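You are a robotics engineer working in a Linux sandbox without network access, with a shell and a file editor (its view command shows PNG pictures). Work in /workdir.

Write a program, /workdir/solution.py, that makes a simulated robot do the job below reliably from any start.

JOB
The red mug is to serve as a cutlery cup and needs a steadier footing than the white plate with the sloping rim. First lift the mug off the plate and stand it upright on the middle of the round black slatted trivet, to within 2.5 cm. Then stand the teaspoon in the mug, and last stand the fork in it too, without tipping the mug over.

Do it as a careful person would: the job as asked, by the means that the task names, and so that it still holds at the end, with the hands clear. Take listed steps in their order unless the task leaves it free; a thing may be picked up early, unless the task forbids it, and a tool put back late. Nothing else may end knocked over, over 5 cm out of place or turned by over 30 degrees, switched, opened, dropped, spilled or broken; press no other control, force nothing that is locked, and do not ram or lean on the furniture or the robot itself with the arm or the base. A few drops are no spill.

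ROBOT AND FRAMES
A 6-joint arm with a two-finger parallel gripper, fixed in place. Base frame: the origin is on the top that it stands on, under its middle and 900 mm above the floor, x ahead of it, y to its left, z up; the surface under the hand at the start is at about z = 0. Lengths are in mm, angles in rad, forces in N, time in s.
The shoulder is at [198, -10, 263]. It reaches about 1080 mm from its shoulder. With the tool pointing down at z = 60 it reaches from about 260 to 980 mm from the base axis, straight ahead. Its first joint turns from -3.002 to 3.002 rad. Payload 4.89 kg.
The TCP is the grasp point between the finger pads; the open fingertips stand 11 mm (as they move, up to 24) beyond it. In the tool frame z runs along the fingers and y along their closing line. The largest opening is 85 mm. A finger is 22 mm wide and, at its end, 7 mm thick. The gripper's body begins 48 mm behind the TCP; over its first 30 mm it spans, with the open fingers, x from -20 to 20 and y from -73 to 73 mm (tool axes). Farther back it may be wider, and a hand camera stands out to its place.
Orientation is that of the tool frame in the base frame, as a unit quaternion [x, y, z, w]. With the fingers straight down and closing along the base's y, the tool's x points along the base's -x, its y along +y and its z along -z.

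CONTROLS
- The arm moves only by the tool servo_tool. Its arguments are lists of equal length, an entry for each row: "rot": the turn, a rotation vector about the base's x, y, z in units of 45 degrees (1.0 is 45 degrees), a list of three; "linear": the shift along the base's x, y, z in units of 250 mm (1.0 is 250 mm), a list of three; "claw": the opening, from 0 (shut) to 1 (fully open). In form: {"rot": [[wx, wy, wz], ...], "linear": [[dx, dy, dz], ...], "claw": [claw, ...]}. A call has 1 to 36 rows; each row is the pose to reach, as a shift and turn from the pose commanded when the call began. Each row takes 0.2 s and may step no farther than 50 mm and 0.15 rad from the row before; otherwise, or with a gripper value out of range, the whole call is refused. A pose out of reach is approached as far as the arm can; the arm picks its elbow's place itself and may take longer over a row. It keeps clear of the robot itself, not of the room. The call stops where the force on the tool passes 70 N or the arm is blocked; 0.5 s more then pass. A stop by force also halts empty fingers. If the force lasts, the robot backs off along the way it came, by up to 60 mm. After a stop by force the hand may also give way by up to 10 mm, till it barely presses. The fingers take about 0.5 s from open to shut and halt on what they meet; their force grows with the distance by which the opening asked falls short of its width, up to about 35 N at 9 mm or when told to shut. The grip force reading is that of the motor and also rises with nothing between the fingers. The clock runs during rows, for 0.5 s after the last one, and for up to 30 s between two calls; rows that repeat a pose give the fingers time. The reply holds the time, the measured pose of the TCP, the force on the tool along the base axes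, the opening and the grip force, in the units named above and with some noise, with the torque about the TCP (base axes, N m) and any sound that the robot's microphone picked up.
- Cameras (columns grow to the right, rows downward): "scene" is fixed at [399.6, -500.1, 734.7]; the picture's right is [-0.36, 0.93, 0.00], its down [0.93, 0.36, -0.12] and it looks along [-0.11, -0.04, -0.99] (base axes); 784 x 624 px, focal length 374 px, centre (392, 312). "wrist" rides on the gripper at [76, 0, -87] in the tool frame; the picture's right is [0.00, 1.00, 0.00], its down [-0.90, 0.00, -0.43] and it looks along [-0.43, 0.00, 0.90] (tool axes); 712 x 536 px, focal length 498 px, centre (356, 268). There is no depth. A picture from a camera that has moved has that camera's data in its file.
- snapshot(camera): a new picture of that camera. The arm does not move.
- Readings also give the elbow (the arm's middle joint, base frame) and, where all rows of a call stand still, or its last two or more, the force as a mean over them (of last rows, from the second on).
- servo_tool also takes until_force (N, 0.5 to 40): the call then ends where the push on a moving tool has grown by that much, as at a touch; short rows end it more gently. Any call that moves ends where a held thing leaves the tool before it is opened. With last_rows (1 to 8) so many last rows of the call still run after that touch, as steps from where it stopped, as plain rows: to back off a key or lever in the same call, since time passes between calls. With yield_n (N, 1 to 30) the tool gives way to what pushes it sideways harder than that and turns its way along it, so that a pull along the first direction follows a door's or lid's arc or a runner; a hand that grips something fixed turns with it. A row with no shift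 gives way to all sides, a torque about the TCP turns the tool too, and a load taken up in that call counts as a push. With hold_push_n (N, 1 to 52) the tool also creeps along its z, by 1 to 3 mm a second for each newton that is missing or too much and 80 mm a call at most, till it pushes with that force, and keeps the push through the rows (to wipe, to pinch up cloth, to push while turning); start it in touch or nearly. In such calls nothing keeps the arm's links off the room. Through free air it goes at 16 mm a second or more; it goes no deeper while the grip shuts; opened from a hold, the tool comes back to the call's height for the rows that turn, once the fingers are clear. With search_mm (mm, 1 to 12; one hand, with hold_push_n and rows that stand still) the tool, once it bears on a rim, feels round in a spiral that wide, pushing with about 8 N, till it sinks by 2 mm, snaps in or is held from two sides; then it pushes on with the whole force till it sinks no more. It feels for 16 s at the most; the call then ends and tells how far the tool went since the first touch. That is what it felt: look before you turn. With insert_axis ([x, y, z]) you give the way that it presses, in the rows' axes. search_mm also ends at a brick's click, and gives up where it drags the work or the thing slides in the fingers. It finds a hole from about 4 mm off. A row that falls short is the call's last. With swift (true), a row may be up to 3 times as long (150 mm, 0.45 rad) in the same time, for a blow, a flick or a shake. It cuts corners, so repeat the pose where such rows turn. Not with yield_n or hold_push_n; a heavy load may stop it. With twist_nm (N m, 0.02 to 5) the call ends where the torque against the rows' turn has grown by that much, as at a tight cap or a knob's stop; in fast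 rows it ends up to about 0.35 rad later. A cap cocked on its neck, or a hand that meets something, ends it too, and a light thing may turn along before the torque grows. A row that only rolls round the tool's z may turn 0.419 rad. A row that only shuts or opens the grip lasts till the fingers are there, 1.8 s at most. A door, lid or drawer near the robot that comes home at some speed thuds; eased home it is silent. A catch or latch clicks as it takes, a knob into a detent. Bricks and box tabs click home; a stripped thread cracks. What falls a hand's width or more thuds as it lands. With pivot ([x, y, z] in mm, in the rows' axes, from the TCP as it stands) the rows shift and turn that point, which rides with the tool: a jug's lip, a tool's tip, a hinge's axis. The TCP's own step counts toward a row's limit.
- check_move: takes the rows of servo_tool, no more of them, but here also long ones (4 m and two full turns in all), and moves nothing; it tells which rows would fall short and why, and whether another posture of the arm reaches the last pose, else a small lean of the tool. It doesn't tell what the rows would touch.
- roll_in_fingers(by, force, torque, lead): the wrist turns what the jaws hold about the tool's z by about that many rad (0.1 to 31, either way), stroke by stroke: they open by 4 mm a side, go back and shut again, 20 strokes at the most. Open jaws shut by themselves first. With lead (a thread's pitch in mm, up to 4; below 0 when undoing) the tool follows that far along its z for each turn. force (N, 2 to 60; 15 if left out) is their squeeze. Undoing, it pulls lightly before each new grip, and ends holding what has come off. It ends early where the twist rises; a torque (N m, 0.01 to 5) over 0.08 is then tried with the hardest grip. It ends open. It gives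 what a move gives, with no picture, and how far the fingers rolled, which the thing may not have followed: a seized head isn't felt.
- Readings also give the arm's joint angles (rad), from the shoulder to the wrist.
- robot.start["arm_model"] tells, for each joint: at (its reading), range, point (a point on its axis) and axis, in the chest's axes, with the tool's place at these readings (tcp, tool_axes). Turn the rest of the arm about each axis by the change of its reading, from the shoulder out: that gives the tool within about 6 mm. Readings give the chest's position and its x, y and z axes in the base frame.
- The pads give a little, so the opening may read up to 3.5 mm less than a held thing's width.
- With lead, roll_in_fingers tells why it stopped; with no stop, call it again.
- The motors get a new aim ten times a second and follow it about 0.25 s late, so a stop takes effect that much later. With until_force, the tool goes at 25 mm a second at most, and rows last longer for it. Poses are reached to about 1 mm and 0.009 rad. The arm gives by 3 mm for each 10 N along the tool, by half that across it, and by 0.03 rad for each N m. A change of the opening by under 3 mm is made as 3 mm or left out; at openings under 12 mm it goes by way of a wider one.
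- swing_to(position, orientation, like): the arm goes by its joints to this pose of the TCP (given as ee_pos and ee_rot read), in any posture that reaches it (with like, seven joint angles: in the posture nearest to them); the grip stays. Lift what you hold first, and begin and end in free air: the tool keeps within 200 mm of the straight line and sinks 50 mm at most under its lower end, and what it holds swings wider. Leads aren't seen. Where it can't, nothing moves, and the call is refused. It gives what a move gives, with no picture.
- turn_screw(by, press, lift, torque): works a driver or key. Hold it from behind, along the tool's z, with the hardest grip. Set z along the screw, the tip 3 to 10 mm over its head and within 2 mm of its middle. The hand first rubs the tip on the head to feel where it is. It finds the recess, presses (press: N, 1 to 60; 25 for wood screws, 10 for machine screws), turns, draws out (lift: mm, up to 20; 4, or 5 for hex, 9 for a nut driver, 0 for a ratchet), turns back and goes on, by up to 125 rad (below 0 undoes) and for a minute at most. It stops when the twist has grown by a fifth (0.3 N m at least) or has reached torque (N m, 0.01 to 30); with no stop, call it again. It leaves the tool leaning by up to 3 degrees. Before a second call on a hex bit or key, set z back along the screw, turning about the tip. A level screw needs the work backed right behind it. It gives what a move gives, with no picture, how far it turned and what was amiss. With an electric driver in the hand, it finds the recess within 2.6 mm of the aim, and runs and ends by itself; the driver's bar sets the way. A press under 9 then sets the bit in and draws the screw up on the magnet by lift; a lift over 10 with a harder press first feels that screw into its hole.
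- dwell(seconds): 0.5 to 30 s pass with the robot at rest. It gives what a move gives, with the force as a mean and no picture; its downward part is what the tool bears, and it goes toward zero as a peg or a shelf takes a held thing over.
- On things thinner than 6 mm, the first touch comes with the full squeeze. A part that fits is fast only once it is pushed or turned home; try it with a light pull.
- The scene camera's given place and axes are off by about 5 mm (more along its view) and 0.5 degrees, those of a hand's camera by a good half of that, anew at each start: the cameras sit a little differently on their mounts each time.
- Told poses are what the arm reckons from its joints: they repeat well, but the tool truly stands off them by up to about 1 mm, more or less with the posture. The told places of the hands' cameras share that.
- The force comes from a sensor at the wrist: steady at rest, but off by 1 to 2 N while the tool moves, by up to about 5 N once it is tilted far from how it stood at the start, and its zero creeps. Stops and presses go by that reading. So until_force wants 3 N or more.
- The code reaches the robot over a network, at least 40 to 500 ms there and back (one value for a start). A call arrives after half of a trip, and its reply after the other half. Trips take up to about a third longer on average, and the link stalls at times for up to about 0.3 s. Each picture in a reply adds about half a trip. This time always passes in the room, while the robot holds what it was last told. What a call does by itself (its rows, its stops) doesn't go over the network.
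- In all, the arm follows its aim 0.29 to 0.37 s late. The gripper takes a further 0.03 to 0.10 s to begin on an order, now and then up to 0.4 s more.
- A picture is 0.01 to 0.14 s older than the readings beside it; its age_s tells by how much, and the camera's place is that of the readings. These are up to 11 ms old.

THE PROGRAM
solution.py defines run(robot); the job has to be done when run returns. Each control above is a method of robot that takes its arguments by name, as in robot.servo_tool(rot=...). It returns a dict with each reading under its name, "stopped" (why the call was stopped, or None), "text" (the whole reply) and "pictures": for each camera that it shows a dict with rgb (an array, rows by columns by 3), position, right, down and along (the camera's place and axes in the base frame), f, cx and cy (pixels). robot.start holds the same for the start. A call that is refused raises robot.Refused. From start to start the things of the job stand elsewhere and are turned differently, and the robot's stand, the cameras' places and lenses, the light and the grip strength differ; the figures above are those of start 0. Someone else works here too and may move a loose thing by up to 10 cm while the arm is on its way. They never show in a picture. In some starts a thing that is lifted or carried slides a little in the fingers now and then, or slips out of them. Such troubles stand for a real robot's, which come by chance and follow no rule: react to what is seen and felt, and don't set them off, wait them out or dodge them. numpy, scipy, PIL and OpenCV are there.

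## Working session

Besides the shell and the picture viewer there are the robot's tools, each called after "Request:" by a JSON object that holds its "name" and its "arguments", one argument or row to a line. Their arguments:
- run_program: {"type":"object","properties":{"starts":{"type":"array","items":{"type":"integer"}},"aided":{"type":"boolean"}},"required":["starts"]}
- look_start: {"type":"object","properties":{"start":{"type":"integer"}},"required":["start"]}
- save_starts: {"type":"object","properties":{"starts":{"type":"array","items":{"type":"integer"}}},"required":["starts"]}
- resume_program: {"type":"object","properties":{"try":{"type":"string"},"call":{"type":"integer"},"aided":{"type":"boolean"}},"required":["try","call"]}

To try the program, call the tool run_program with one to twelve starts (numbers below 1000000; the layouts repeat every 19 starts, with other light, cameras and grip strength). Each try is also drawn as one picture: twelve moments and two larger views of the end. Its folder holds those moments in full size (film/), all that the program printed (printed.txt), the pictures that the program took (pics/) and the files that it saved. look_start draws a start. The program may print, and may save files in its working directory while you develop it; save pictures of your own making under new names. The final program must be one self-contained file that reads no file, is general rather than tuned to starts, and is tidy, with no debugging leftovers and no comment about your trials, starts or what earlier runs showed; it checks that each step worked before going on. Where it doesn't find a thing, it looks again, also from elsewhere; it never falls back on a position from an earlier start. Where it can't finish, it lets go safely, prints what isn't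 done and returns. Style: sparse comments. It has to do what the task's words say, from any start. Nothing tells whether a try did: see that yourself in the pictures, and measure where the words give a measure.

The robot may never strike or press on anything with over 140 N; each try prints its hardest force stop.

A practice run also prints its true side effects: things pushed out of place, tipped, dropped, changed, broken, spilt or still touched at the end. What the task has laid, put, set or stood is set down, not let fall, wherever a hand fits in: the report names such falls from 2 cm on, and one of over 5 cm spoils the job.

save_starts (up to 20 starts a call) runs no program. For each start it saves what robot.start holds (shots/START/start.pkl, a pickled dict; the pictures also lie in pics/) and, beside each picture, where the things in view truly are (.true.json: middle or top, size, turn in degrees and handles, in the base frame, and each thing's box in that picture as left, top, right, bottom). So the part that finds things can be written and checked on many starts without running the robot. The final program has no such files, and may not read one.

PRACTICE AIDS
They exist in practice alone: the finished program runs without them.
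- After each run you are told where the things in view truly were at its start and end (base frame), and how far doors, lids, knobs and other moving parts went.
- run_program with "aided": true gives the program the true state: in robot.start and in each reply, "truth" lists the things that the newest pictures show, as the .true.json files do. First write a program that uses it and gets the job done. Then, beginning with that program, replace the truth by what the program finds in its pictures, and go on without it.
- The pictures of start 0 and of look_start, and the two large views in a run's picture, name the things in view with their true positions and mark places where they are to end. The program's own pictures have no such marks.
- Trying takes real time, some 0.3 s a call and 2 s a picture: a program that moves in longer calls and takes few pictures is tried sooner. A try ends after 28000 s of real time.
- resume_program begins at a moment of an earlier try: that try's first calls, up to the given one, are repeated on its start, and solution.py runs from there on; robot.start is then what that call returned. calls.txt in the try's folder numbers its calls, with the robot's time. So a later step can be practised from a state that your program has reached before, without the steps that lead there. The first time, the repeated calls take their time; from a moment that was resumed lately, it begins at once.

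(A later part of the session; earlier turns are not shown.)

```bash
cd /workdir/dev; cat src/22_arm.py src/25_sight.py
```

```text
def lack(margin, wanted):
    return np.maximum(wanted - margin, 0)


def hazard(m, fingers=8, body=18, load=6):
    """A cost that is zero where all margins are ample and steep where they run out."""
    cost = 2 * RULED_OUT * (m["own"] < 0) + lack(m["own"], 0) + 0.05 * lack(m["own"], 30)
    for key, wanted in (("fingers", fingers), ("body", body), ("load", load)):
        cost = cost + 6 * (lack(m[key], wanted) / wanted) ** 2 + RULED_OUT * (m[key] < 0)
    return cost + 0.06 * np.maximum(m["overhang"] + 12, 0)


def ranked(cost, R, count):
    """Indices of cheap options, the cheapest first and each turned away from those before it."""
    order = np.where(cost < RULED_OUT, cost, np.inf)
    for _ in range(count):
        i = np.argmin(order)
        if np.isinf(order[i]):
            return
        yield i
        order += 3 * np.exp(-(turn_between(R, R[i]) / 0.25) ** 2)
        order[i] = np.inf


def line(p0, R0, p1, R1, step=10.0):
    turn = Rotation.from_matrix(R1 @ R0.T).as_rotvec()
    n = int(max(length(p1 - p0) / step, length(turn) / 0.05)) + 1
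    t = np.linspace(0, 1, n + 1)[1:, None]
    return p0 + t * (p1 - p0), Rotation.from_rotvec(t * turn).as_matrix() @ R0


def outward(p):
    return unit((p - SHOULDER) * [1, 1, 0])


def sweep(p0, R0, p1, R1, bulge):
    """A path on which the last joint turns evenly, bowed away from the arm's base by bulge."""
    rolls = posture(np.array([p0, p1]), np.array([R0, R1]))["roll"]
    n = int(max(length(p1 - p0) / 20, abs(rolls[1] - rolls[0]) / 0.1, length(R1[:, 2] - R0[:, 2]) / 0.07)) + 2
    t = np.linspace(0, 1, n + 1)[1:, None]
    p = p0 + t * (p1 - p0)
    p = p + outward(p) * bulge * np.sin(np.pi * t)
    z = unit(R0[:, 2] + t * (R1[:, 2] - R0[:, 2]))
    return p, with_roll(p, z, rolls[0] + t[:, 0] * (rolls[1] - rolls[0]))


def join(*paths):
    return tuple(np.concatenate(part) for part in zip(*paths))


class Arm:
    def __init__(self, robot, room):
        self.robot, self.room = robot, room
        self.state = robot.start
        self.opening = FULL_OPENING
        self.load = None

    @property
    def p(self):
        return np.array(self.state["ee_pos"], float)

    @property
    def R(self):
        return Rotation.from_quat(self.state["ee_rot"]).as_matrix()

    @property
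    def width(self):
        return float(self.state["gripper_width"])

    def snapshot(self, camera):
        return self.robot.snapshot(camera=camera)["pictures"][camera]

    def rows(self, p, R):
        turns = Rotation.from_matrix(R @ self.R.T).as_rotvec()
        for before, turn in zip(turns, turns[1:]):
            if length(turn - before) > np.pi:
                turn -= 2 * np.pi * unit(turn)
        return dict(rot=(turns / (np.pi / 4)).tolist(), linear=((p - self.p) / 250).tolist(),
                    claw=[self.opening / FULL_OPENING] * len(p))

    def can_follow(self, path):
        keep = np.unique(np.linspace(0, len(path[0]) - 1, 36).round().astype(int))
        return "fall short" not in self.robot.check_move(**self.rows(path[0][keep], path[1][keep]))["text"]

    def follow(self, path, speed, **options):
        """Go along a path at up to speed mm a row; returns whether a touch ended it."""
        p, R = join((self.p[None], self.R[None]), path)
        turns = Rotation.from_matrix(R[1:] @ np.swapaxes(R[:-1], 1, 2)).as_rotvec()
        steps = np.maximum(length(np.diff(p, axis=0)) / speed, length(turns) / max(speed / 320, 0.02))
        clock = np.r_[0, np.cumsum(steps + 1e-6)]
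        n = int(np.ceil(clock[-1])) + (0 if options else 2)
        eased = np.minimum(1, 0.4 * np.minimum(np.arange(1, n + 1), np.arange(n, 0, -1)))
        paces = np.ones(n) if options else eased
        index = np.interp(np.cumsum(paces) / paces.sum() * clock[-1], clock, np.arange(len(p)))
        i = np.minimum(index.astype(int), len(turns) - 1)
        share = (index - i)[:, None]
        p, R = p[i] + share * (p[i + 1] - p[i]), Rotation.from_rotvec(share * turns[i]).as_matrix() @ R[i]
        for part in np.array_split(np.arange(n), (n + 25) // 26):
            self.state = self.robot.servo_tool(**self.rows(p[part], R[part]), **options)
            stopped = self.state["stopped"]
            if stopped and options and "as was asked" in stopped:
                return True
            if stopped or length(self.p - p[part[-1]]) > 12:
                raise Setback((stopped or "the arm fell short").split(";")[0])
        return False

    def shift(self, offset, speed=15.0, R=None):
        self.follow(line(self.p, self.R, self.p + offset, self.R if R is None else R), speed)

    def feel(self, p, R, speed=5.0):
        """Go straight to a pose, but stop at a touch; returns whether there was one."""
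        return self.follow(line(self.p, self.R, p, R), speed, until_force=3.5)

    def grip(self, opening):
        self.opening = opening
        self.state = self.robot.servo_tool(rot=[[0, 0, 0]] * 2, linear=[[0, 0, 0]] * 2,
                                           claw=[opening / FULL_OPENING] * 2)

    def routes(self, p1, R1):
        """Paths from here to a pose that keep clear of what is known, the best first."""
        p0, R0 = self.p, self.R
        assess = partial(self.room.assess, opening=max(self.opening, self.width), load=self.load)
        ends = assess(np.array([p0, p1]), np.array([R0, R1]))
        inside = {key: min(0, ends[key][0] - 2) for key in ("own", "fingers", "body", "load")}
        wanted = {key: np.clip(ends[key].min(), 3, 22) for key in ("fingers", "body", "load")}
        levels = [0] + [z for z in (90, 140, 190, 240, 300) if z > min(p0[2], p1[2])]
        found = []
        for level, bulge, away in itertools.product(levels, (0, 50, 110), (0, 70)):
            a, b = (at_height(p, max(p[2], level)) + outward(p) * away * (apart(p, SHOULDER) < 420) for p in (p0, p1))
            path = join(line(p0, R0, a, R0, 20), sweep(a, R0, b, R1, bulge), line(b, R1, p1, R1, 20))
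            m = assess(*path)
            m.update({key: m[key] - depth for key, depth in inside.items()})
            cost = hazard(m, **wanted).max() + lack(m["low"], min(ends["low"].min() - 1, 25)).max()
            cost += RULED_OUT * (np.abs(np.diff(m["roll"])).max() > 1)
            if self.load is not None:
                held = path[0] + path[1] @ self.load[:, :3].mean(0)
                cost += 0.03 * lack(-outside_hull(self.room.counter(), held), 0.5 * held[:, 2]).max()
            found.append((cost + 0.002 * length(np.diff(path[0], axis=0)).sum(), path))
        found = {round(cost, 3): path for cost, path in found if cost < RULED_OUT}
        return [found[cost] for cost in sorted(found)]

    def take_first(self, paths, onward=None):
        """Follow the first path that the arm can, and from whose end it can go straight on; returns whether it went."""
        for path in paths:
            p, R = path[0][-1], path[1][-1]
            if self.can_follow(path if onward is None else join(path, line(p, R, onward, R))):
                self.follow(path, 35.0 if self.load is None else 26.0)
                return True
        return False

    def travel(self, p, R, onward=None):
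        routes = self.routes(p, R)
        return self.take_first(routes[:2] + routes[3::5], onward)


# ---------------------------------------------------------------- pictures

def blurred(image, sigma):
    return cv2.GaussianBlur(image, (0, 0), sigma) if sigma > 0.3 else image


def brightness(rgb):
    return np.log(rgb.mean(-1) + 20)


def redness(rgb):
    return (rgb[..., 0] - rgb[..., 1]) / (rgb[..., 0] + rgb[..., 1] + 10)


def edge_field(rgb):
    """The doubled angle of each pixel's edge as a vector; soft edges such as shadows count little."""
    fine, coarse = (np.dstack([cv2.Scharr(blurred(brightness(rgb), sigma), cv2.CV_32F, dx, 1 - dx, scale=1 / 32)
                               for dx in (1, 0)]) for sigma in (0.8, 2.5))
    slope = length(fine)
    normal = fine / (slope[..., None] + 1e-9)
    sharp = np.maximum(slope - np.abs(dot(coarse, normal)) - 1.5 * np.median(slope), 0)
    return -doubled(normal) * (sharp / (sharp + 0.01))[..., None]


def doubled(direction):
    x, y = direction[..., 0], direction[..., 1]
    return np.stack([x * x - y * y, 2 * x * y], -1)


def climb(score, guess, steps, rounds=3):
    """Maximise a batch-wise score on ever finer grids round the guess; returns place and score."""
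    offsets = grid(*[(0, -1, 1, -2, 2) if step else [0] for step in steps]).T * steps
    for _ in range(rounds):
        for _ in range(3):
            values = score(guess + offsets)
            best = np.argmax(values)
            guess = guess + offsets[best]
            if best == 0:
                break
        offsets = offsets / 2.5
    return guess, float(values[best])


def peaks(scores, count, spacing):
    """Row and column of the highest entries that lie at least spacing apart."""
    scores = scores.astype(np.float32)
    for _ in range(count):
        row, column = np.unravel_index(np.argmax(scores), scores.shape)
        if scores[row, column] <= 0:
            return
        yield row, column
        cv2.circle(scores, (int(column), int(row)), spacing, 0, -1)


def best_of(fits):
    return max(fits, key=lambda fit: fit[1], default=(None, 0.0))


def mean_seen(values, seen, least=0.5):
    """The mean over what shows, marked down where less than a given share does."""
    return (values * seen).sum(-1) / np.maximum(seen.sum(-1), least * seen.shape[-1])


def spread(chart, offsets, weights, step):
    """For each cell of a chart, the weighted sum of its values at these offsets."""
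    cells = np.round(offsets[:, :2] / step).astype(int)
    size = np.abs(cells).max()
    kernel = np.zeros((2 * size + 1, 2 * size + 1), np.float32)
    np.add.at(kernel, (cells[:, 1] + size, cells[:, 0] + size), weights)
    return cv2.filter2D(chart, -1, kernel, borderType=cv2.BORDER_CONSTANT)


class View:
    """A picture with its camera.

    Clear is zero where something known is in the way. With a mouth (the mug's top), what lies deeper shows only
    through that.
    """

    def __init__(self, picture):
        self.rgb = picture["rgb"].astype(np.float32)
        self.eye = np.array(picture["position"], float)
        self.axes = np.array([picture[key] for key in ("right", "down", "along")], float)
        self.focal, self.centre = picture["f"], np.array([picture["cx"], picture["cy"]]) - 0.5
        self.clear = np.zeros(self.rgb.shape[:2], np.float32)
        self.clear[3:-3, 3:-3] = 1
        self.mouth = None
        self.edges = {}

    def soft_edges(self, sigma):
        """The blurred edge field and its strength."""
        if sigma not in self.edges:
            field = blurred(self.soft_edges(0)[0], sigma) if sigma else edge_field(self.rgb)
            self.edges[sigma] = field, length(field)
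        return self.edges[sigma]

    def pixels(self, points):
        local = (points - self.eye) @ self.axes.T
        return self.centre + self.focal * local[..., :2] / np.maximum(local[..., 2:], 1)

    def on_level(self, pixel, z):
        ray = self.axes[2] + ((np.asarray(pixel) - self.centre) / self.focal) @ self.axes[:2]
        return self.eye + ray * (z - self.eye[2]) / min(ray[2], -0.05)

    def scale(self, point):
        """Pixels to the mm at a point."""
        return self.focal / max((point - self.eye) @ self.axes[2], 60)

    def without(self, blocks):
        """The view with convex bodies masked, each given by its corners."""
        view = copy.copy(self)
        view.clear = self.clear.copy()
        for corners in blocks:
            ahead = corners[(corners - self.eye) @ self.axes[2] > 10]
            if len(ahead) > 2:
                cv2.fillConvexPoly(view.clear, cv2.convexHull(self.pixels(ahead).astype(np.int32)), 0)
        return view

    def sample(self, image, points):
        pixels = self.pixels(points).astype(np.float32)
        values = cv2.remap(image, pixels.reshape(-1, pixels.shape[-2], 2), None, cv2.INTER_LINEAR)
        return values.reshape(pixels.shape[:-1] + image.shape[2:])

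    def shows(self, points):
        clear = self.sample(self.clear, points)
        if self.mouth is None:
            return clear
        share = (self.eye[2] - self.mouth[2]) / (self.eye[2] - points[..., 2])
        crossing = self.eye + share[..., None] * (points - self.eye)
        return clear * ((share > 1) | (apart(crossing, self.mouth) < MUG_R - MUG_WALL))

    def contrast(self, image, high, low, full, least=0.5):
        """How surely (up to 1) an image is higher at some points than at their partners."""
        steps = self.sample(image, high) - self.sample(image, low)
        return mean_seen(np.tanh(steps / full), self.shows(high) * self.shows(low), least)

    def alignment(self, edges, starts, ends, least=0.5):
        """How well (up to 1) an edge field follows these strokes."""
        middles = (starts + ends) / 2
        along = doubled(unit(self.pixels(ends) - self.pixels(starts)))
        return mean_seen(dot(self.sample(edges, middles), along), self.shows(middles), least)

    def chart(self, near, reach, step):
        """The picture laid flat on the level of a point, round it: places, colours and clear parts."""
        x, y = np.meshgrid(*[np.arange(-reach, reach, step)] * 2)
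        points = near + np.dstack([x, y, 0 * x])
        clear = self.shows(points) > 0.99
        window = (ndimage.find_objects(clear.astype(int)) or [np.s_[:, :]])[0]
        rgb = blurred(self.rgb, 0.4 * step * self.scale(near))
        return points[window], self.sample(rgb, points[window]), clear[window].astype(np.float32)

    def patches(self, mask, z, least, most):
        """Middles, on a level, of a mask's patches of that many square mm, and whether each shows whole."""
        mask = cv2.morphologyEx((mask * self.clear).astype(np.uint8), cv2.MORPH_CLOSE, np.ones((5, 5)))
        _, labels, stats, _ = cv2.connectedComponentsWithStats(mask)
        for label in 1 + np.argsort(-stats[1:, 4]):
            left, top, width, height, area = stats[label]
            middle = self.on_level([left + width / 2, top + height / 2], z)
            if least < area / self.scale(middle) ** 2 < most and apart(middle, SHOULDER) < 1100:
                yield middle, self.clear[ndimage.binary_dilation(labels == label, iterations=2)].all()


def finger_blocks(p, R, opening):
    tip, half = fingertip(opening), opening / 2
    pad = grid((-14, 13), (half - 1.5, half + 10), (tip + 2, tip - 40)).T
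    finger = grid((-11, 11), (half + 5, half + 19), (tip - 8, tip - 42)).T
    links = np.vstack([grid((-22, 22), (half + 1, half + 38), [tip - 35]).T, grid((-22, 22), (10, 80), [-62]).T])
    return [place(block * [1, side, 1], p, R) for block in (pad, finger, links) for side in (-1, 1)]


def arm_blocks(p, R):
    arm = posture(p, R)
    aside = UPPER_OFFSET * arm["left"]
    links = [(at_height(SHOULDER, 0), SHOULDER, 85), (SHOULDER, SHOULDER + 1.2 * aside, 80),
             (SHOULDER + aside, arm["elbow"] + aside, 75), (arm["elbow"] + aside, arm["elbow"], 75),
             (arm["elbow"], arm["w1"], 55), (arm["w1"] - 30 * arm["left"], arm["w2"] + 30 * arm["left"], 58),
             (arm["w2"] - 30 * arm["link"], p - TOOL_LINK * R[:, 2], 58),
             (p - (TOOL_LINK + 30) * R[:, 2], p - 110 * R[:, 2], 55),
             (at_height(MAST, 60), at_height(MAST, 900), 45)]
    ball = unit(grid(*[(-1, 0, 1)] * 3).T)
    hand = grid((-24, 24), (-78, 78), (-110, 25)).T, grid((-55, 108), (-28, 28), (-130, -75)).T
    return [np.vstack([a + r * ball, b + r * ball]) for a, b, r in links] + [place(block, p, R) for block in hand]


def mug_blocks(mug):
    body = np.vstack([circle(MUG_R + 3, 24) - depth * UP for depth in (-2, MUG_H)])
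    ear = grid((MUG_R, MUG_HANDLE + 3), (-12, 12), (-8, -80)).T
    return [place(block, mug.top, mug.lean @ rolled(UP, mug.handle)) for block in (body, ear)]


def camera_offset(pictures, p, R):
    """How far the hand camera sits off its told place (tool axes), by the outline of the open pads.

    The pads stand still in all pictures, so they stand out in the mean; p and R belong to the first picture.
    """
    tip, half = fingertip(FULL_OPENING) - 0.5, FULL_OPENING / 2
    strokes = [((9.5, half + 1.5, tip), (9.5, half + 6.5, tip), (0.5, 0, 0.5)),
               ((7, half, tip), (-9, half, tip), (0, -0.5, 0.2)),
               ((-12, half, tip - 4), (-12, half, tip - 22), (-0.3, -0.4, 0))]
    edge = np.vstack([np.linspace(a, b, 10) for a, b, _ in strokes])
    outside = np.repeat([away for _, _, away in strokes], 10, axis=0)
    view = View(pictures[0])
    light = blurred(brightness(np.mean([picture["rgb"] for picture in pictures], 0, np.float32)), 1.0)

    def score(offsets):
        pads = [[place((edge + way * outside) * [1, side, 1] - offsets[:, None], p, R) for way in (1, -1)]
                for side in (1, -1)]
        return np.sqrt(np.prod([np.maximum(view.contrast(light, *pad, 0.8), 0) for pad in pads], 0))

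    trials = grid(*[np.arange(-7, 7.1, 0.7)] * 3).T
    return climb(score, trials[np.argmax(score(trials))], [0.3] * 3)
```

```bash
cd /workdir/dev; cat src/26_find.py src/30_plan.py
```

```text
# ---------------------------------------------------------------- finding things; fits are (thing, score)

def spot_mug(view):
    rgb = blurred(view.rgb, 0.7)
    red = (redness(rgb) > 0.4) & (rgb[..., 0] > 50)
    return [at_height(middle, MUG_H + 10) for middle, _ in view.patches(red, 65, 120, 20000)]


def fit_mug(view, top, axis=UP, give=0.0):
    """Fit the line between the mug's white rim and its red wall; with give, its axis is fitted too."""
    red, scale = np.clip(redness(view.rgb), 0.05, 0.5), view.scale(top)
    for band, step in ((3.0, 1.5), (max(0.6, 1 / scale), 0.4)):
        image = blurred(red, 0.35 * band * scale)
        ways = frame(top - view.eye, heading(0.0)).T * [[1], [1], [length(top - view.eye) / 75]]

        def pose(shifts):
            return top + shifts[..., :3] @ ways, leaning(axis + shifts[..., 3:] @ leaning(axis).T[:2])

        def score(shifts):
            rings = (place(circle(MUG_GLAZE + beside), *pose(shifts)) for beside in (band, -band))
            return view.contrast(image, *rings, 0.12, 0.25)

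        shift, quality = climb(score, np.zeros(5), step * np.array([1, 1, 1, give, give]))
        top, lean = pose(shift)
        axis = lean[:, 2]
    return Round(top, MUG_R, handle_bearing(view, top, lean), lean), quality


def wall_redness(view, mug):
    """How surely (from -1 to 1) the mug's wall is red where it should show."""
    ways = np.tile(circle(1, 36), (5, 1))
    points = place(MUG_R * ways - np.repeat(np.linspace(15, 85, 5), 36)[:, None] * UP, mug.top, mug.lean)
    facing = dot(ways @ mug.lean.T, unit(view.eye - points)) > 0.08
    return mean_seen(np.sign(view.sample(redness(view.rgb), points) - 0.3), facing * view.shows(points), 0.1)


def fit_held_mug(view, top, axes):
    """The top of the mug between fingers that close along its y; it may have slid along the pads."""
    shifts = grid(np.arange(-12, 12.1, 0.75), np.arange(-2, 2.1), np.arange(-46, 3.1, 0.75)).T[:, None]
    red = blurred(np.clip(redness(view.rgb), 0.05, 0.5), 2.0)
    eye = (view.eye - top) @ axes - shifts
    near = heading(bearing(eye) + np.linspace(-1.1, 1.1, 20))
    sides = heading(bearing(eye) + np.arccos(MUG_R / length(eye[..., :2]).clip(MUG_R)) * np.repeat([1, -1], 8))
    axis = shifts - np.tile(np.linspace(10, 60, 8), 2)[:, None] * UP
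    rim = (place(shifts + (MUG_GLAZE + beside) * near, top, axes) for beside in (0.8, -0.8))
    wall = (place(axis + (MUG_R + beside) * sides, top, axes) for beside in (-1.5, 1.5))
    scores = 0.6 * view.contrast(red, *rim, 0.12) + 0.4 * view.contrast(red, *wall, 0.3, 0.3)
    scores -= 0.002 * length(shifts[:, 0])
    return top + axes @ shifts[np.argmax(scores), 0], scores.max()


def handle_bearing(view, top, lean):
    ways = all_round(2)
    out, side = heading(ways)[:, None], heading(ways + np.pi / 2)[:, None]
    arch = out * np.array([50, 57, 63, 68, 71])[:, None] - UP * np.array([15, 17, 21, 28, 38])[:, None]
    red = np.clip(redness(view.rgb), 0.25, 0.45)
    score = sum(view.contrast(red, *(place(arch + off * sign * side, top, lean) for off in (3, 12)), 0.2, 1)
                for sign in (1, -1))
    return ways[np.argmax(ndimage.gaussian_filter1d(score, 1.5, mode="wrap"))]


def find_mug(view, near, reach=160):
    step = 1.5
    points, rgb, clear = view.chart(near, reach, step)
    red = cv2.dilate(np.clip(redness(rgb), 0.1, 0.35) - 0.1, np.ones((3, 3))) * clear
    rings = np.vstack([circle(MUG_R + beside, 120) for beside in (1, -1, -7, -12)])
    scores = spread(red, rings, np.repeat([1, 1, -1, -1], 120), step)
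    return best_of(fit_mug(view, points[cell]) for cell in peaks(scores, 3, 8))


def find_leaning_mug(view, near, reach=160):
    """The mug where it may stand on a slope or an edge. Two leans give the same rim; its wall tells them apart."""
    upright, score = find_mug(view, near, reach)
    if not 0.15 < score < 0.9:
        return upright, score
    fits = [fit_mug(view, upright.top, UP + slope, 0.04) for slope in circle(0.3, 4)]
    fits = [fit for fit in fits if fit[1] > score + 0.08 and fit[0].lean[2, 2] > 0.8] + [(upright, score)]
    return max(fits, key=lambda fit: fit[1] + 0.2 * wall_redness(view, fit[0]))


def find_trivet(view, near, reach=160):
    """The trivet shows as a black ring with light all round it."""
    step, near = 3.0, at_height(near, TRIVET_H - 3)
    points, rgb, clear = view.chart(near, reach, step)
    black = np.clip(3 - rgb.mean(-1) / np.percentile(view.rgb.mean(-1), 85) / 0.15, 0, 1) * clear
    rings = np.vstack([circle(TRIVET_R + beside, 180) for beside in (-4, 12)])
    scores = spread(black, rings, np.repeat([1, -1], 180), step)

    def fit(guess, band, radius, full):
        light = blurred(brightness(view.rgb), 0.37 * band * view.scale(guess))

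        def score(tops):
            rings = (tops[:, None] + circle(radius + beside) for beside in (band, -band))
            return view.contrast(light, *rings, full, 0.45)

        return climb(score, guess, (0.7 * band, 0.7 * band, 0), 2)

    top, quality = best_of(fit(points[cell], 3.5, TRIVET_R + 0.5, 0.5) for cell in peaks(scores, 3, 8))
    if top is None:
        return None, 0.0
    return Round(fit(at_height(top, TRIVET_H), 1.5, TRIVET_R, 1.0)[0], TRIVET_R), quality


def towards_edge(view, trivet):
    """The direction in which the floor shows right beside the trivet, or zero if the counter runs all round it."""
    ways = circle(1, 120)
    ring = at_height(trivet.top, 0) + (TRIVET_R + 15) * ways
    rgb = view.sample(blurred(view.rgb, 1.5), ring)
    lit = (view.shows(ring) > 0.99) & (rgb.mean(-1) > 45)
    floor = lit & (redness(rgb) - np.median(redness(rgb)) > 0.08)
    return unit(ways[floor].sum(0)) if floor.sum() > 7 else np.zeros(3)


def find_plate(view, near):
    edges, _ = view.soft_edges(1.2 * view.scale(at_height(near, PLATE_H)))
    rim = circle(PLATE_R, 90)

    def score(places):
        tops = np.c_[places, np.full(len(places), PLATE_H)][:, None]
        return view.alignment(edges, tops + rim, tops + np.roll(rim, 1, 0))

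    trials = near[:2] + grid(*[np.arange(-60, 61, 2)] * 2).T
    xy, quality = climb(score, trials[np.argmax(score(trials))], (0.7, 0.7), 1)
    return Round(at_height(xy, PLATE_H), PLATE_R), quality


def find_egg_cups(view):
    red, green, blue = np.moveaxis(blurred(view.rgb, 0.7), -1, 0)
    mask = (blue > 1.15 * red + 2) & (blue > 1.05 * green)
    return [Round(at_height(middle, EGG_CUP_H), EGG_CUP_R + 8)
            for middle, whole in view.patches(mask, EGG_CUP_H / 2, 250, 5000) if whole]


@cache
def outline(name):
    """In a piece's frame: strokes (starts, ends) along its handle's and its head's edges, and blank points round it."""
    side = PROFILES[name]
    half = side[-1, 0]
    if name == "fork":
        tine = own_spine(name, [54, 70, 80, 90, half]) + [0, 3.4, 0]
        lines = [np.vstack([side[0] * [1, 0, 1], side]), tine]
    else:
        hollow = np.array([(28.5, 0, 1), (30, 5, 1), (35, 8.5, 1), (45, 10.5, 1), (55, 9, 1), (66, 4, 1)])
        lines = [np.vstack([side[0] * [1, 0, 1], side, side[-1] * [1, 0, 1]]), hollow]
    for i, corners in enumerate(lines):
        run = np.r_[0, np.cumsum(length(np.diff(corners, axis=0)))]
        lines[i] = np.stack([np.interp(np.linspace(0, run[-1], int(run[-1] / 3)), run, part) for part in corners.T], -1)
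    lines += [points * [1, -1, 1] for points in lines]
    starts, ends = np.vstack([points[:-1] for points in lines]), np.vstack([points[1:] for points in lines])
    head = starts[:, 0] > HEAD_START
    s = np.linspace(-half, half, 20)
    beside = [own_spine(name, s) + np.outer(np.interp(s, *side[:, :2].T) + gap, [0, sign, 0])
              for gap in (5, 14) for sign in (1, -1)]
    in_line = [own_spine(name, sign * (half + np.arange(6, 30, 4))) + [0, y, 0] for sign in (1, -1) for y in (-4, 0, 4)]
    return (starts[~head], ends[~head]), (starts[head], ends[head]), np.vstack(beside + in_line)


def fit_piece(views, name, pose, guess, steps, tidiness=0.8):
    """Fit a piece's outline in some views at once; pose turns columns of parameters into origins and axes."""
    *parts, blank = outline(name)

    def rate(trials, blur):
        origins, axes = pose(*trials.T)
        strokes, around = [[place(ends, origins, axes) for ends in part] for part in parts], place(blank, origins, axes)
        total = 0
        for view in views:
            edges, busy = view.soft_edges(round(blur * view.scale(middle), 1))
            handle, head = (np.maximum(view.alignment(edges, *part, 0.4), 0.01) for part in strokes)
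            total += np.sqrt(handle * head) - tidiness * mean_seen(view.sample(busy, around), view.shows(around))
        return total / len(views)

    middle = pose(*np.array([guess]).T)[0][0]
    for blur, stride, rounds in ((1.2, 1.5, 1), (0.5, 0.5, 2)):
        guess, quality = climb(partial(rate, blur=blur), guess, stride * np.array(steps), rounds)
    origins, axes = pose(*guess[:, None])
    return Piece(name, origins[0], axes[0]), quality


def fit_lying(views, name, ground, middle, yaw, rests):
    def pose(rest, x, y, yaw, lean):
        return lying(name, ground, x, y, yaw, rest + 0.4 * np.tanh(lean))

    fits = [fit_piece(views, name, partial(pose, rest), np.r_[middle[:2], yaw, 0], (1, 1, 0.016, 0.18))
            for rest in rests]
    return max(fits, key=lambda fit: fit[1] + 0.02 * fit[0].axes[2, 2])


def spot_piece(view, name, near, reach, count):
    """Likely places and bearings of a lying piece, from matching its outline all over a chart."""
    step = 2.0
    points, rgb, clear = view.chart(at_height(near, 8), reach, step / 2)
    edges = edge_field(rgb) * cv2.erode(clear, np.ones((5, 5)))[..., None]
    edges, points = blurred(edges, 1.8)[::2, ::2], points[::2, ::2]
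    layers = [np.ascontiguousarray(layer) for layer in (edges[..., 0], edges[..., 1], length(edges))]
    *parts, blank = outline(name)
    starts, ends = (np.vstack(points) for points in zip(*parts))
    weights = np.concatenate([np.full(len(part[0]), 0.5 / len(part[0])) for part in parts])
    best, yaws = np.zeros((2, *edges.shape[:2]))
    for yaw in all_round(4):
        R = rolled(UP, yaw)
        middles, along = (starts + ends) @ R.T / 2, doubled(unit((ends - starts) @ R[:2].T))
        scores = (spread(layers[0], middles, along[:, 0] * weights, step)
                  + spread(layers[1], middles, along[:, 1] * weights, step)
                  - spread(layers[2], blank @ R.T, 0.8 / len(blank), step))
        yaws[scores > best] = yaw
        best = np.maximum(best, scores)
    return [(points[cell], yaws[cell]) for cell in peaks(best, count, 10)]


def find_standing(view, name, mug, ends=(1, -1)):
    """A piece that stands in the mug, with one of the given ends down."""
    def pose(end, rest, rim_way, askew, reach, lean):
        return standing(name, end, mug, rim_way, rim_way + np.pi + askew, reach, rest + 0.8 * np.tanh(lean))

    view = copy.copy(view)
    view.mouth = mug.top
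    edges = view.soft_edges(round(1.2 * view.scale(mug.top), 1))[0]
    trials = grid(all_round(3), np.radians(np.arange(-60, 61, 10)), (18, 24, 30), [0]).T
    seeds = []
    for way in itertools.product(ends, (0, np.pi)):
        origins, axes = pose(*way, *trials.T)
        rough = np.minimum(*(view.alignment(edges, place(starts, origins, axes), place(stops, origins, axes), 0.4)
                             for starts, stops in outline(name)[:2]))
        for sector in np.array_split(np.arange(len(trials)), 20):
            best = sector[np.argmax(rough[sector])]
            seeds.append((rough[best], partial(pose, *way), trials[best]))
    seeds.sort(key=lambda seed: -seed[0])
    return best_of(fit_piece([view], name, *seed[1:], (0.02, 0.05, 1.5, 0.12), tidiness=0.2) for seed in seeds[:6])


# ---------------------------------------------------------------- plans

MUG_GRIP, MUG_HOVER, MUG_HOP = 29.0, 81.0, 50.0
PIECE_HOVER = 75.0
# Where a piece may be held: the end that is to go down (1: head), the place along it, and a cost.
HOLDS = {"teaspoon": ((-1, 12, 0), (1, -20, 1), (1, -36, 1.5), (1, -55, 3), (-1, 47, 5)),
         "fork": ((-1, 6, 0), (1, -20, 2), (1, -40, 2.5), (1, -72, 4), (-1, 48, 5))}


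@dataclass
class Grasp:
    """The tool's pose at a grasp, the way out from it and the opening to come in with."""
    p: np.ndarray
    R: np.ndarray
    way_out: np.ndarray
    opening: float


@dataclass
class Hold(Grasp):
    """A grasp of a piece: the end to go down, the place along it, how deep the pads take it, its pose in the tool."""
    end: int
    station: float
    bite: float
    piece: Piece
    cost: float


@dataclass
class Stand:
    """How a held piece goes into the mug: the tool's places over it and in it, and its turn."""
    over: np.ndarray
    inside: np.ndarray
    R: np.ndarray
    cost: float


def plan_views(arm, target, distance, tried):
    """Tool poses from which the hand camera sees a point from that distance, away from tried places."""
    way, slope, spin = grid(all_round(30), (0.05, 0.25, 0.45, 0.65), all_round(30))
    sight = -UP * np.cos(slope)[:, None] - heading(way) * np.sin(slope)[:, None]
    R = frame(sight, heading(spin)) @ rolled(np.array([0, 1, 0]), CAMERA_PITCH - 0.08)
    eye = target - distance * sight
    p = eye - R @ CAMERA_IN_TOOL
    margins = arm.room.assess(p, R, FULL_OPENING, arm.load)
    cost = hazard(margins, 30, 30, 30) + lack(margins["low"], 120) + 3 * lack(-slope, -0.25) + 0.5 * slope
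    cost += 0.2 * np.abs(margins["roll"] - posture(arm.p, arm.R)["roll"]) + 0.002 * length(p - arm.p)
    cost += 0.5 * slant(R) + sum(0.04 * lack(length(eye - old), 90) for old in tried)
    cost += 0.1 * lack(to_pedestal(target + np.linspace(0, 1, 30)[:, None] * (eye - target)[:, None]).min(-1), 30)
    return [(p[i], R[i]) for i in ranked(cost, R, 8)]


def plan_mug_grips(room):
    """Grips across the mug, clear of its handle, each with the tool's turn for setting it down."""
    mug = room.things["mug"]
    side, skew, tilt, turn = grid((0, np.pi), np.radians([0, -20, 20, -40, 40]), np.radians([0, -12, 12, -24, 24]),
                                  np.radians([0, -30, 30, -60, 60]))
    R = frame(-UP, heading(mug.handle + side + skew)) @ rolled(np.array([0, 1, 0]), tilt)
    R0, R1 = mug.lean @ R, rolled(UP, turn) @ R
    p0 = np.tile(mug.top - MUG_GRIP * mug.lean[:, 2], (len(R), 1))
    p1 = np.tile(room.things["trivet"].top + (MUG_H - MUG_GRIP) * UP, (len(R), 1))
    start, hover, end = (room.assess(p, R, FULL_OPENING, skip=("mug",))
                         for p, R in ((p0, R0), (p0 - MUG_HOVER * R0[..., 2], R0), (p1, R1)))
    cost = np.abs(skew) + 0.7 * np.abs(turn) + 6 * np.abs(tilt) + 0.3 * (np.abs(start["roll"]) + np.abs(end["roll"]))
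    cost += np.maximum(hazard(start), hazard(hover)) + hazard(end)
    cost += RULED_OUT * (np.abs(start["roll"] - end["roll"]) > 2.5)
    return [(Grasp(p0[i], R0[i], -R0[i, :, 2], FULL_OPENING), R1[i]) for i in ranked(cost, R0, 12)]


def plan_footing(room, p):
    """The nearest place where a mug held at p would stand level, with no climb and little drop on the way."""
    spots = p + grid(*[np.arange(-160, 161, 5)] * 2, [0]).T
    feet = room.ground(spots[:, None] + circle(MUG_R + 6, 24))
    rise = feet.max(-1) - room.ground(p + circle(MUG_R - 6)).max()
    unfit = (np.ptp(feet, axis=-1) > 2) | ~room.includes(spots, -MUG_R)
    return spots[np.argmin(apart(spots, p) + np.maximum(30 * rise, -6 * rise) + 1000 * unfit)]


def plan_holds(room, piece, failed):
    """Grasps of a lying piece, the best first. The hand leans towards the end that stays up."""
    tilt, roll, side, oblique = grid(np.radians([0, 10, 20, 28, 36, 44, 52]),
                                     np.radians([0, -10, 10, -20, 20, -30, 30]), (1, -1), (0, 1))
    along = unit(piece.axes[:, 0] * [1, 1, 0])
    down = -UP * np.cos(roll)[:, None] + np.cross(UP, along) * np.sin(roll)[:, None]
    holds = []
    for (end, station, penalty), play in itertools.product(HOLDS[piece.name], (18, 10)):
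        opening = 2 * piece.half_width(station + np.arange(-12, 13)).max() + play
        z = down * np.cos(tilt)[:, None] + end * along * np.sin(tilt)[:, None]
        R = frame(z, -side[:, None] * end * along)
        # The piece crosses the pads just inside their lower corners, and these just clear the ground.
        target = piece.spine(station) - (side * np.interp(tilt, [0, 0.2, 0.8], [0, 2, 7]))[:, None] * R[..., 0]
        corners = grid((-11, 11), np.array([-1, 0, 1]) * (opening / 2 + 7), [fingertip(0)]).T
        bite = np.full(len(z), 12.0)
        for _ in range(3):
            tips = place(corners, target - (fingertip(0) - bite)[:, None] * z, R)
            bite -= lack((tips[..., 2] - room.ground(tips, 3)).min(-1), 1.0) / -z[:, 2]
        p = target - (fingertip(0) - bite)[:, None] * z
        way_out = np.where(oblique[:, None] > 0, -z, UP)
        penalty += 3 * failed.count((piece.name, station))
        cost = penalty + 0.25 * (18 - play) + 0.15 * lack(bite, 6) ** 2 + RULED_OUT * (bite < -0.5)
        cost += 0.05 * lack(-np.abs(np.degrees(tilt) - 24), -4) + 6 * np.abs(roll) + 0.3 * (side < 0) + 0.05 * oblique
        cost += np.max([hazard(room.assess(p + rise * way_out, R, width, skip=(piece.name,)))
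                        for rise, width in ((0, opening), (25, opening), (PIECE_HOVER, FULL_OPENING))], 0)
        holds += [Hold(p[i], R[i], way_out[i], opening, end, station, bite[i], piece.seen_from(p[i], R[i]), cost[i])
                  for i in np.flatnonzero(cost < RULED_OUT)]
    if not holds:
        return []
    return [holds[i] for i in ranked(np.array([hold.cost for hold in holds]), np.array([hold.R for hold in holds]), 24)]


def plan_withdrawal(arm):
    """The level shift that draws a held piece out from under the plate's rim."""
    way, distance = grid(all_round(10), np.arange(8, 90, 4))
    shifts = heading(way) * distance[:, None] + UP
    margins = arm.room.assess(arm.p + shifts, np.tile(arm.R, (len(shifts), 1, 1)), arm.width, arm.load)
    return shifts[np.argmin(hazard(margins) + 0.1 * distance + lack(margins["load"], 0))]


def plan_carries(arm, stand):
    """Low paths, well inside the counter's edges, that bring a held piece near the mug and turn it to go in."""
    room, p0, R0 = arm.room, arm.p, arm.R
    turn = np.angle(np.exp(1j * (bearing(stand.R[:, 1]) - bearing(R0[:, 1]))))
    tip_up = Rotation.from_matrix((rolled(UP, turn) @ R0).T @ stand.R).as_rotvec()
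    way, distance, yaw, tipped = grid(all_round(15), (105, 130, 170, 230),
                                      (turn, turn - np.sign(turn) * 2 * np.pi, 0), (1, 0))
    goals = at_height(room.things["mug"].top, p0[2]) + heading(way) * distance[:, None]
    going, tipping = np.clip(np.arange(1, 23) / 16, 0, 1), np.clip(np.arange(-15, 7) / 6, 0, 1)
    p = p0 + going[:, None] * (goals - p0)[:, None]
    Rs = rolled(UP, yaw[:, None] * going ** 1.5) @ R0 @ rolled(tip_up, tipped[:, None] * tipping)
    held = place(arm.load[:, :3], p, Rs)
    p[..., 2] += lack((held[..., 2] - room.ground(held, 15)).min(-1), 16) * (tipping > 0)
    margins = room.assess(p, Rs, arm.width, arm.load)
    depth = -outside_hull(room.counter(), held.mean(-2))
    cost = hazard(margins, 12, 18, 12).max(-1) + RULED_OUT * (np.abs(np.diff(margins["roll"])).max(-1) > 1)
    cost += 0.025 * lack(depth[:, -1], 200) + 0.02 * lack(depth, 60).mean(-1) + 0.025 * distance + 0.2 * np.abs(yaw)
    cost += 0.8 * np.abs(margins["roll"][:, -1] - posture(stand.over, stand.R)["roll"]) + 4 * (1 - tipped)
    return [(p[i], Rs[i]) for i in np.argsort(cost)[:5] if cost[i] < 24]


def plan_stands(room, hold):
    """Ways to stand the held piece in the mug, leaning nearly as it will rest, the best first."""
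    mug, piece = room.things["mug"], hold.piece
    tip = piece.spine(hold.end * piece.half_length)
    shaft = unit(tip - piece.spine(hold.end * (piece.half_length - 95)))
    way, lean, aside, lift = grid(all_round(15), np.radians([12, 20, 27]), (-15, 0, 15), (3, 9))
    lower = -UP * np.cos(lean)[:, None] + heading(way) * np.sin(lean)[:, None]
    R = frame(lower, heading(way)) @ frame(shaft, -UP).T
    beside = mug.top + heading(way + np.pi / 2) * aside[:, None]
    foot = beside + heading(way) * (0.5 * MUG_DEPTH * np.tan(lean))[:, None] - UP * (MUG_DEPTH - lift)[:, None]
    inside, over = foot - R @ tip, beside + 22 * UP - R @ tip
    cost = 0.05 * (27 - np.degrees(lean)) + 0.06 * lift + 0.02 * np.abs(aside)
    cost += 0.03 * lack(-np.degrees(slant(R)), -45) + 0.2 * turn_between(R, hold.R)
    assess = partial(room.assess, R=R, skip=(piece.name, "trivet"))
    margins = [assess(inside - back * R[..., 2], opening=hold.opening - 6) for back in (0, 45)]
    for share in np.linspace(0, 1, 5):
        m = assess(over + share * (inside - over), opening=hold.opening - 18, load=piece.balls())
        # Brushing past what is in the mug already is allowed, at a price.
        margins.append(dict(m, load=np.maximum(m["load"], 0)))
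    cost += np.max([hazard(m, fingers=7, body=12, load=8) for m in margins], 0)
    return [Stand(over[i], inside[i], R[i], cost[i]) for i in ranked(cost, R, 14)]
```

```bash
cd /workdir/dev; cat t44.py t45.py; cat src/95_trace.py; cat ed.py; cat chk.py; ls /workdir /workdir/runs 2>/dev/null | head -100
```

```text
import sol as S, numpy as np, sys,glob,os,pickle,cv2
from sol import *
np.set_printoptions(precision=1,suppress=True)
cases=[]
for d in sorted(glob.glob('../runs/0[23]*')):
    run=os.path.basename(d)
    if not os.path.exists(d+'/log.pkl') or run[:3] not in('024','025','028','029','030'): continue
    L=pickle.load(open(d+'/log.pkl','rb'))
    op=[e for e in L if e['cam']=='wrist' and e['width']>84][:4]
    pick={}
    for e in L:
        k=e['tag'].split('/')[-1] if 'set_mug' not in e['tag'] else 'down'
        if e is L[0]: k='first'
        if k=='held_mug' and 'down' not in pick: pick[k]=e
        elif k in('first','down','move_mug','seen_in_mug'): pick.setdefault(k,e)
    for e in op+list(pick.values()):
        if e['pic']['rgb'].ndim<3: e['pic']['rgb']=cv2.imdecode(e['pic']['rgb'],1)
    off=camera_offset([e['pic'] for e in op],op[0]['p'],op[0]['R'])[0]
    for k,e in pick.items():
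        T={t['name']:t for t in e['truth']}
        if 'trivet' not in T or 'mug' not in T: continue
        m=T['mug'];y=np.radians(m['yaw'])
        mug=Round(at_height(np.array(m['centre'])-18.5*heading(y),m['foot_top_z'][1]),39,y)
        pic=dict(e['pic']); pic['rgb']=cv2.imencode('.png',pic['rgb'])[1]
        cases.append((run,k,pic,e['p'],e['R'],e['width'],off,mug,np.array(T['trivet']['centre'])))
pickle.dump(cases,open('t44.pkl','wb'))
print(len(cases))
from sol import *
import pickle,collections
np.set_printoptions(precision=1,suppress=True)
cases=pickle.load(open('t44.pkl','rb'))
V=[(None,)*3]
res=collections.defaultdict(list)
for run,k,pic,p,R,w,off,mug,c in cases:
    pic=dict(pic,rgb=cv2.imdecode(pic['rgb'],1)); v=View(pic); v.eye+=R@off
    v=v.without(finger_blocks(p,R,w)+mug_blocks(mug))
    tr,sc=find_trivet(v,c)
    if sc<0.65: continue
    ax=frame(UP,R[:,0])
    for r,z,b in V:
        xy=tr.top[:2]
        if r:
            light=blurred(brightness(v.rgb),0.4*b*v.scale(tr.top))
            def score(P):
                tops=np.c_[P,np.full(len(P),z)][:,None]
                return v.contrast(light,tops+circle(r+b),tops+circle(r-b),1.0,0.45)
            xy,q=climb(score,xy,(1.2,1.2),2)
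        res[k,r,z,b].append(((at_height(xy,0)-c)@ax)[:2])
for key in sorted(res,key=str):
    E=np.array(res[key]); print(key,len(E),'mean',E.mean(0),'sd',E.std(0),'max %.1f'%length(E).max())


# ================================================================ dev tracing
_run = run


def run(robot):
    import pickle, builtins, time, traceback, sys
    global print
    f = open("log.txt", "w")
    np.set_printoptions(precision=1, suppress=True, linewidth=200)
    log, st = [], dict(clock=0.0, truth={}, state=robot.start)

    def say(*a):
        builtins.print("%5.0f" % st["clock"], *a, file=f, flush=True)

    def both(*a):
        say("##", *a); builtins.print(*a)
        if sys.exc_info()[0] and not issubclass(sys.exc_info()[0], Setback): say("BUG", traceback.format_exc()); builtins.print("BUG")
    print = both

    class Proxy:
        start, Refused = robot.start, robot.Refused
        def __getattr__(self, name):
            def call(**k):
                try:
                    r = getattr(robot, name)(**k)
                except robot.Refused as e:
                    say("REFUSED", name, e); raise
                st["clock"] = r.get("clock", st["clock"])
                if name == "check_move":
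                    if "fall short" in r["text"]: say("  check:", r["text"][r["text"].find("("):][:110].replace("\n", " "))
                    return r
                if name != "snapshot":
                    st["state"] = r
                    heard = [l for l in r["text"].split("\n") if "heard" in l]
                    if r["stopped"] or heard: say("  STOP", (r["stopped"] or "")[:60], heard, "at", np.array(r["ee_pos"]), "w", r["gripper_width"], "F", r["force"])
                q = st["state"]
                if name == "snapshot":
                    cam = k["camera"]; pic = dict(r["pictures"][cam]); pic["rgb"] = cv2.imencode(".png", pic["rgb"])[1]
                    fr = sys._getframe(); names = []
                    while fr:
                        names.append(fr.f_code.co_name); fr = fr.f_back
                    tag = "/".join(n for n in names[::-1] if n in Job.__dict__ and n not in ("look", "inspect"))
                    log.append(dict(tag=tag, cam=cam, pic=pic, truth=r.get("truth", []), p=np.array(q["ee_pos"]), R=Rotation.from_quat(q["ee_rot"]).as_matrix(), width=q["gripper_width"]))
                    st["truth"] = {t["name"]: t for t in r.get("truth", [])}
                    say("pic", len(log) - 1, cam, tag, np.array(q["ee_pos"]).round())
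                return r
            return call

    def err(name, th):
        t = st["truth"].get(name)
        if th is None: return "none"
        if t is None: return "at %s" % middle(th).round()
        c = np.array(t["centre"])
        if name == "mug": return "err %s tilt %s" % (th.top - at_height(c - 18.5 * heading(np.radians(t["yaw"])), t["foot_top_z"][1]), t["tilt"])
        if name == "trivet": return "err %s" % (th.top - c)[:2]
        return "err %s face %.1f tilt %s" % ((th.origin + 2 * th.axes[:, 2] - c) @ th.axes, th.axes[2, 2], t["tilt"])

    def wrap_fn(owner, name, show):
        orig = owner[name] if isinstance(owner, dict) else getattr(owner, name)
        def w(*a, **k):
            r = orig(*a, **k)
            text = show(r, *a, **k)
            if text: say("   ", name, text)
            return r
        if isinstance(owner, dict): owner[name] = w
        else: setattr(owner, name, w)
    G = globals()
    caller = lambda: sys._getframe(3).f_code.co_name
    wrap_fn(G, "camera_offset", lambda r, P, *a: len(P) in (1, 4) and "%s %.2f" % r)
    wrap_fn(G, "find_mug", lambda r, *a: "%.2f %s" % (r[1], err("mug", r[0])))
    wrap_fn(G, "find_leaning_mug", lambda r, *a: r[0] and r[0].lean[2, 2] < 1 and "%.2f top %s lean %.1f axis %s" % (r[1], r[0].top, np.degrees(np.arccos(r[0].lean[2, 2])), 100 * r[0].lean[:2, 2]))
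    wrap_fn(G, "fit_mug", lambda r, *a: caller() == "w" and "%.2f %s" % (r[1], err("mug", r[0])))
    wrap_fn(G, "fit_held_mug", lambda r, *a: "%.2f %s sag %.0f at %s" % (r[1], err("mug", Round(r[0], 1)), a[1][2] - r[0][2], np.round(a[1] - MUG_GRIP * UP)))
    def _init(self, text):
        Exception.__init__(self, text); say("  raise", text[:80], np.array(st["state"]["ee_pos"]))
    Setback.__init__ = _init
    wrap_fn(G, "find_trivet", lambda r, *a: "%.2f %s" % (r[1], err("trivet", r[0])))
    wrap_fn(G, "find_plate", lambda r, *a: "%.2f" % r[1])
    wrap_fn(G, "find_standing", lambda r, v, n, *a: "%s %.2f %s" % (n, r[1], err(n, r[0])))
    wrap_fn(Job, "find", lambda r, s, n, v: n in PROFILES and "%s %.2f %s" % (n, r[1], err(n, r[0])))
    wrap_fn(Job, "examine", lambda r, s, n, *a: n in PROFILES and "%s %.2f %s" % (n, r[1], err(n, r[0])))
    wrap_fn(Job, "look", lambda r, s, *a: s.held in PROFILES and "IN HAND " + err(s.held, s.grasp.piece.carried_to(s.arm.p, s.arm.R)) + " tiltpred %.0f" % np.degrees(np.arccos((s.arm.R @ s.grasp.piece.axes)[2, 2])))
    wrap_fn(Job, "refit", lambda r, s, n: "%s %.2f %s moved %.1f" % (n, r[1], err(n, r[0]), apart(r[0].ends(), s.things[n].ends()).max()))
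    wrap_fn(Job, "approach", lambda h, s, pc: "end %d s %d tilt %.0f roll %.0f side %d open %.0f bite %.1f cost %.1f" % (
        h.end, h.station, np.degrees(np.arcsin(h.R[:, 2] @ pc.axes[:, 0] * h.end)), np.degrees(np.arcsin(h.R[:, 2] @ np.cross(UP, pc.axes[:, 0]))), np.sign(-h.R[:, 0] @ pc.axes[:, 0] * h.end), h.opening, h.bite, h.cost))
    wrap_fn(Job, "close_on", lambda r, s, n, g, *a: "%s w %.1f off %s tau %.0f" % (n, s.arm.width, s.arm.p - g.p, np.degrees(np.arccos(min(1, -g.R[2, 2])))))
    wrap_fn(Job, "let_go", lambda r, s, o: "at %s tau %.0f" % (s.arm.p, np.degrees(np.arccos(min(1, -s.arm.R[2, 2])))))
    wrap_fn(Arm, "take_first", lambda r, s, *a: s.load is not None and "%s to %s low %.0f" % (r, s.p.round(), place(s.load[:, :3], s.p, s.R)[:, 2].min()))
    wrap_fn(Arm, "travel", lambda r, s, p, *a: not r and "NO WAY to %s" % p.round())
    try:
        _run(Proxy())
    except Exception:
        both(traceback.format_exc())
    finally:
        import resource; say("end cpu %.0f rss %.0f" % (time.process_time(), resource.getrusage(0).ru_maxrss / 1024))
        pickle.dump(log, open("log.pkl", "wb"))
def sub(p,a,b,n=1):
    p='/workdir/dev/src/'+p
    s=open(p).read(); assert a in s,(p,a); open(p,'w').write(s.replace(a,b) if n==0 else s.replace(a,b,n))
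def between(p,a,b,new):
    p='/workdir/dev/src/'+p
    s=open(p).read(); i=s.index(a); j=s.index(b,i) if b else len(s); open(p,'w').write(s[:i]+new+s[j:])
import sys,glob,os,re
from data import *
import numpy as np
for d in sorted(glob.glob('../runs/'+sys.argv[1])):
    run=os.path.basename(d)
    try: L=load(run)
    except Exception: print(run,'no log'); continue
    T={t['name']:t for t in L[-1]['truth']}
    txt=open(d+'/log.txt').read()
    try: print(run,'off %.0f'%np.hypot(*(np.array(T['clean mug']['top'])-T['trivet']['centre'])[:2]),'tilt',T['mug']['tilt'],'feet',T['teaspoon']['foot_top_z'][0],T['fork']['foot_top_z'][0],'stand',re.findall(r'find_standing \w+ (\S+)',txt),'pics',len(L),txt.split('end ')[-1].strip())
    except KeyError as e: print(run,'missing',e)
/workdir:
dev
pics
runs
shots
solution.py
start0

/workdir/runs:
002_start7
003_start7
004_start9
005_start7
006_start0
006_start1
006_start15
006_start18
006_start2
006_start3
006_start4
006_start6
007_start7
008_start10
008_start11
008_start12
008_start13
008_start14
008_start16
008_start18
008_start2
008_start5
008_start6
008_start8
008_start9
009_start10
010_start10
011_start18
011_start5
012_start18
012_start5
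013_start0
013_start1
013_start18
013_start2
013_start3
013_start4
014_start10
014_start11
014_start12
014_start18
014_start6
014_start8
014_start9
015_start12
015_start13
015_start14
015_start15
015_start16
015_start17
015_start7
016_start12
016_start18
016_start2
016_start9
017_start12
017_start18
017_start2
017_start9
018_start12
019_start19
019_start20
019_start22
019_start23
019_start24
019_start25
020_start26
020_start27
020_start29
020_start30
020_start32
020_start33
021_start29
021_start32
021_start34
021_start35
021_start36
021_start37
021_start38
021_start39
021_start40
021_start41
021_start42
021_start50
022_start32
022_start34
022_start36
022_start40
022_start41
022_start50
023_start12
```

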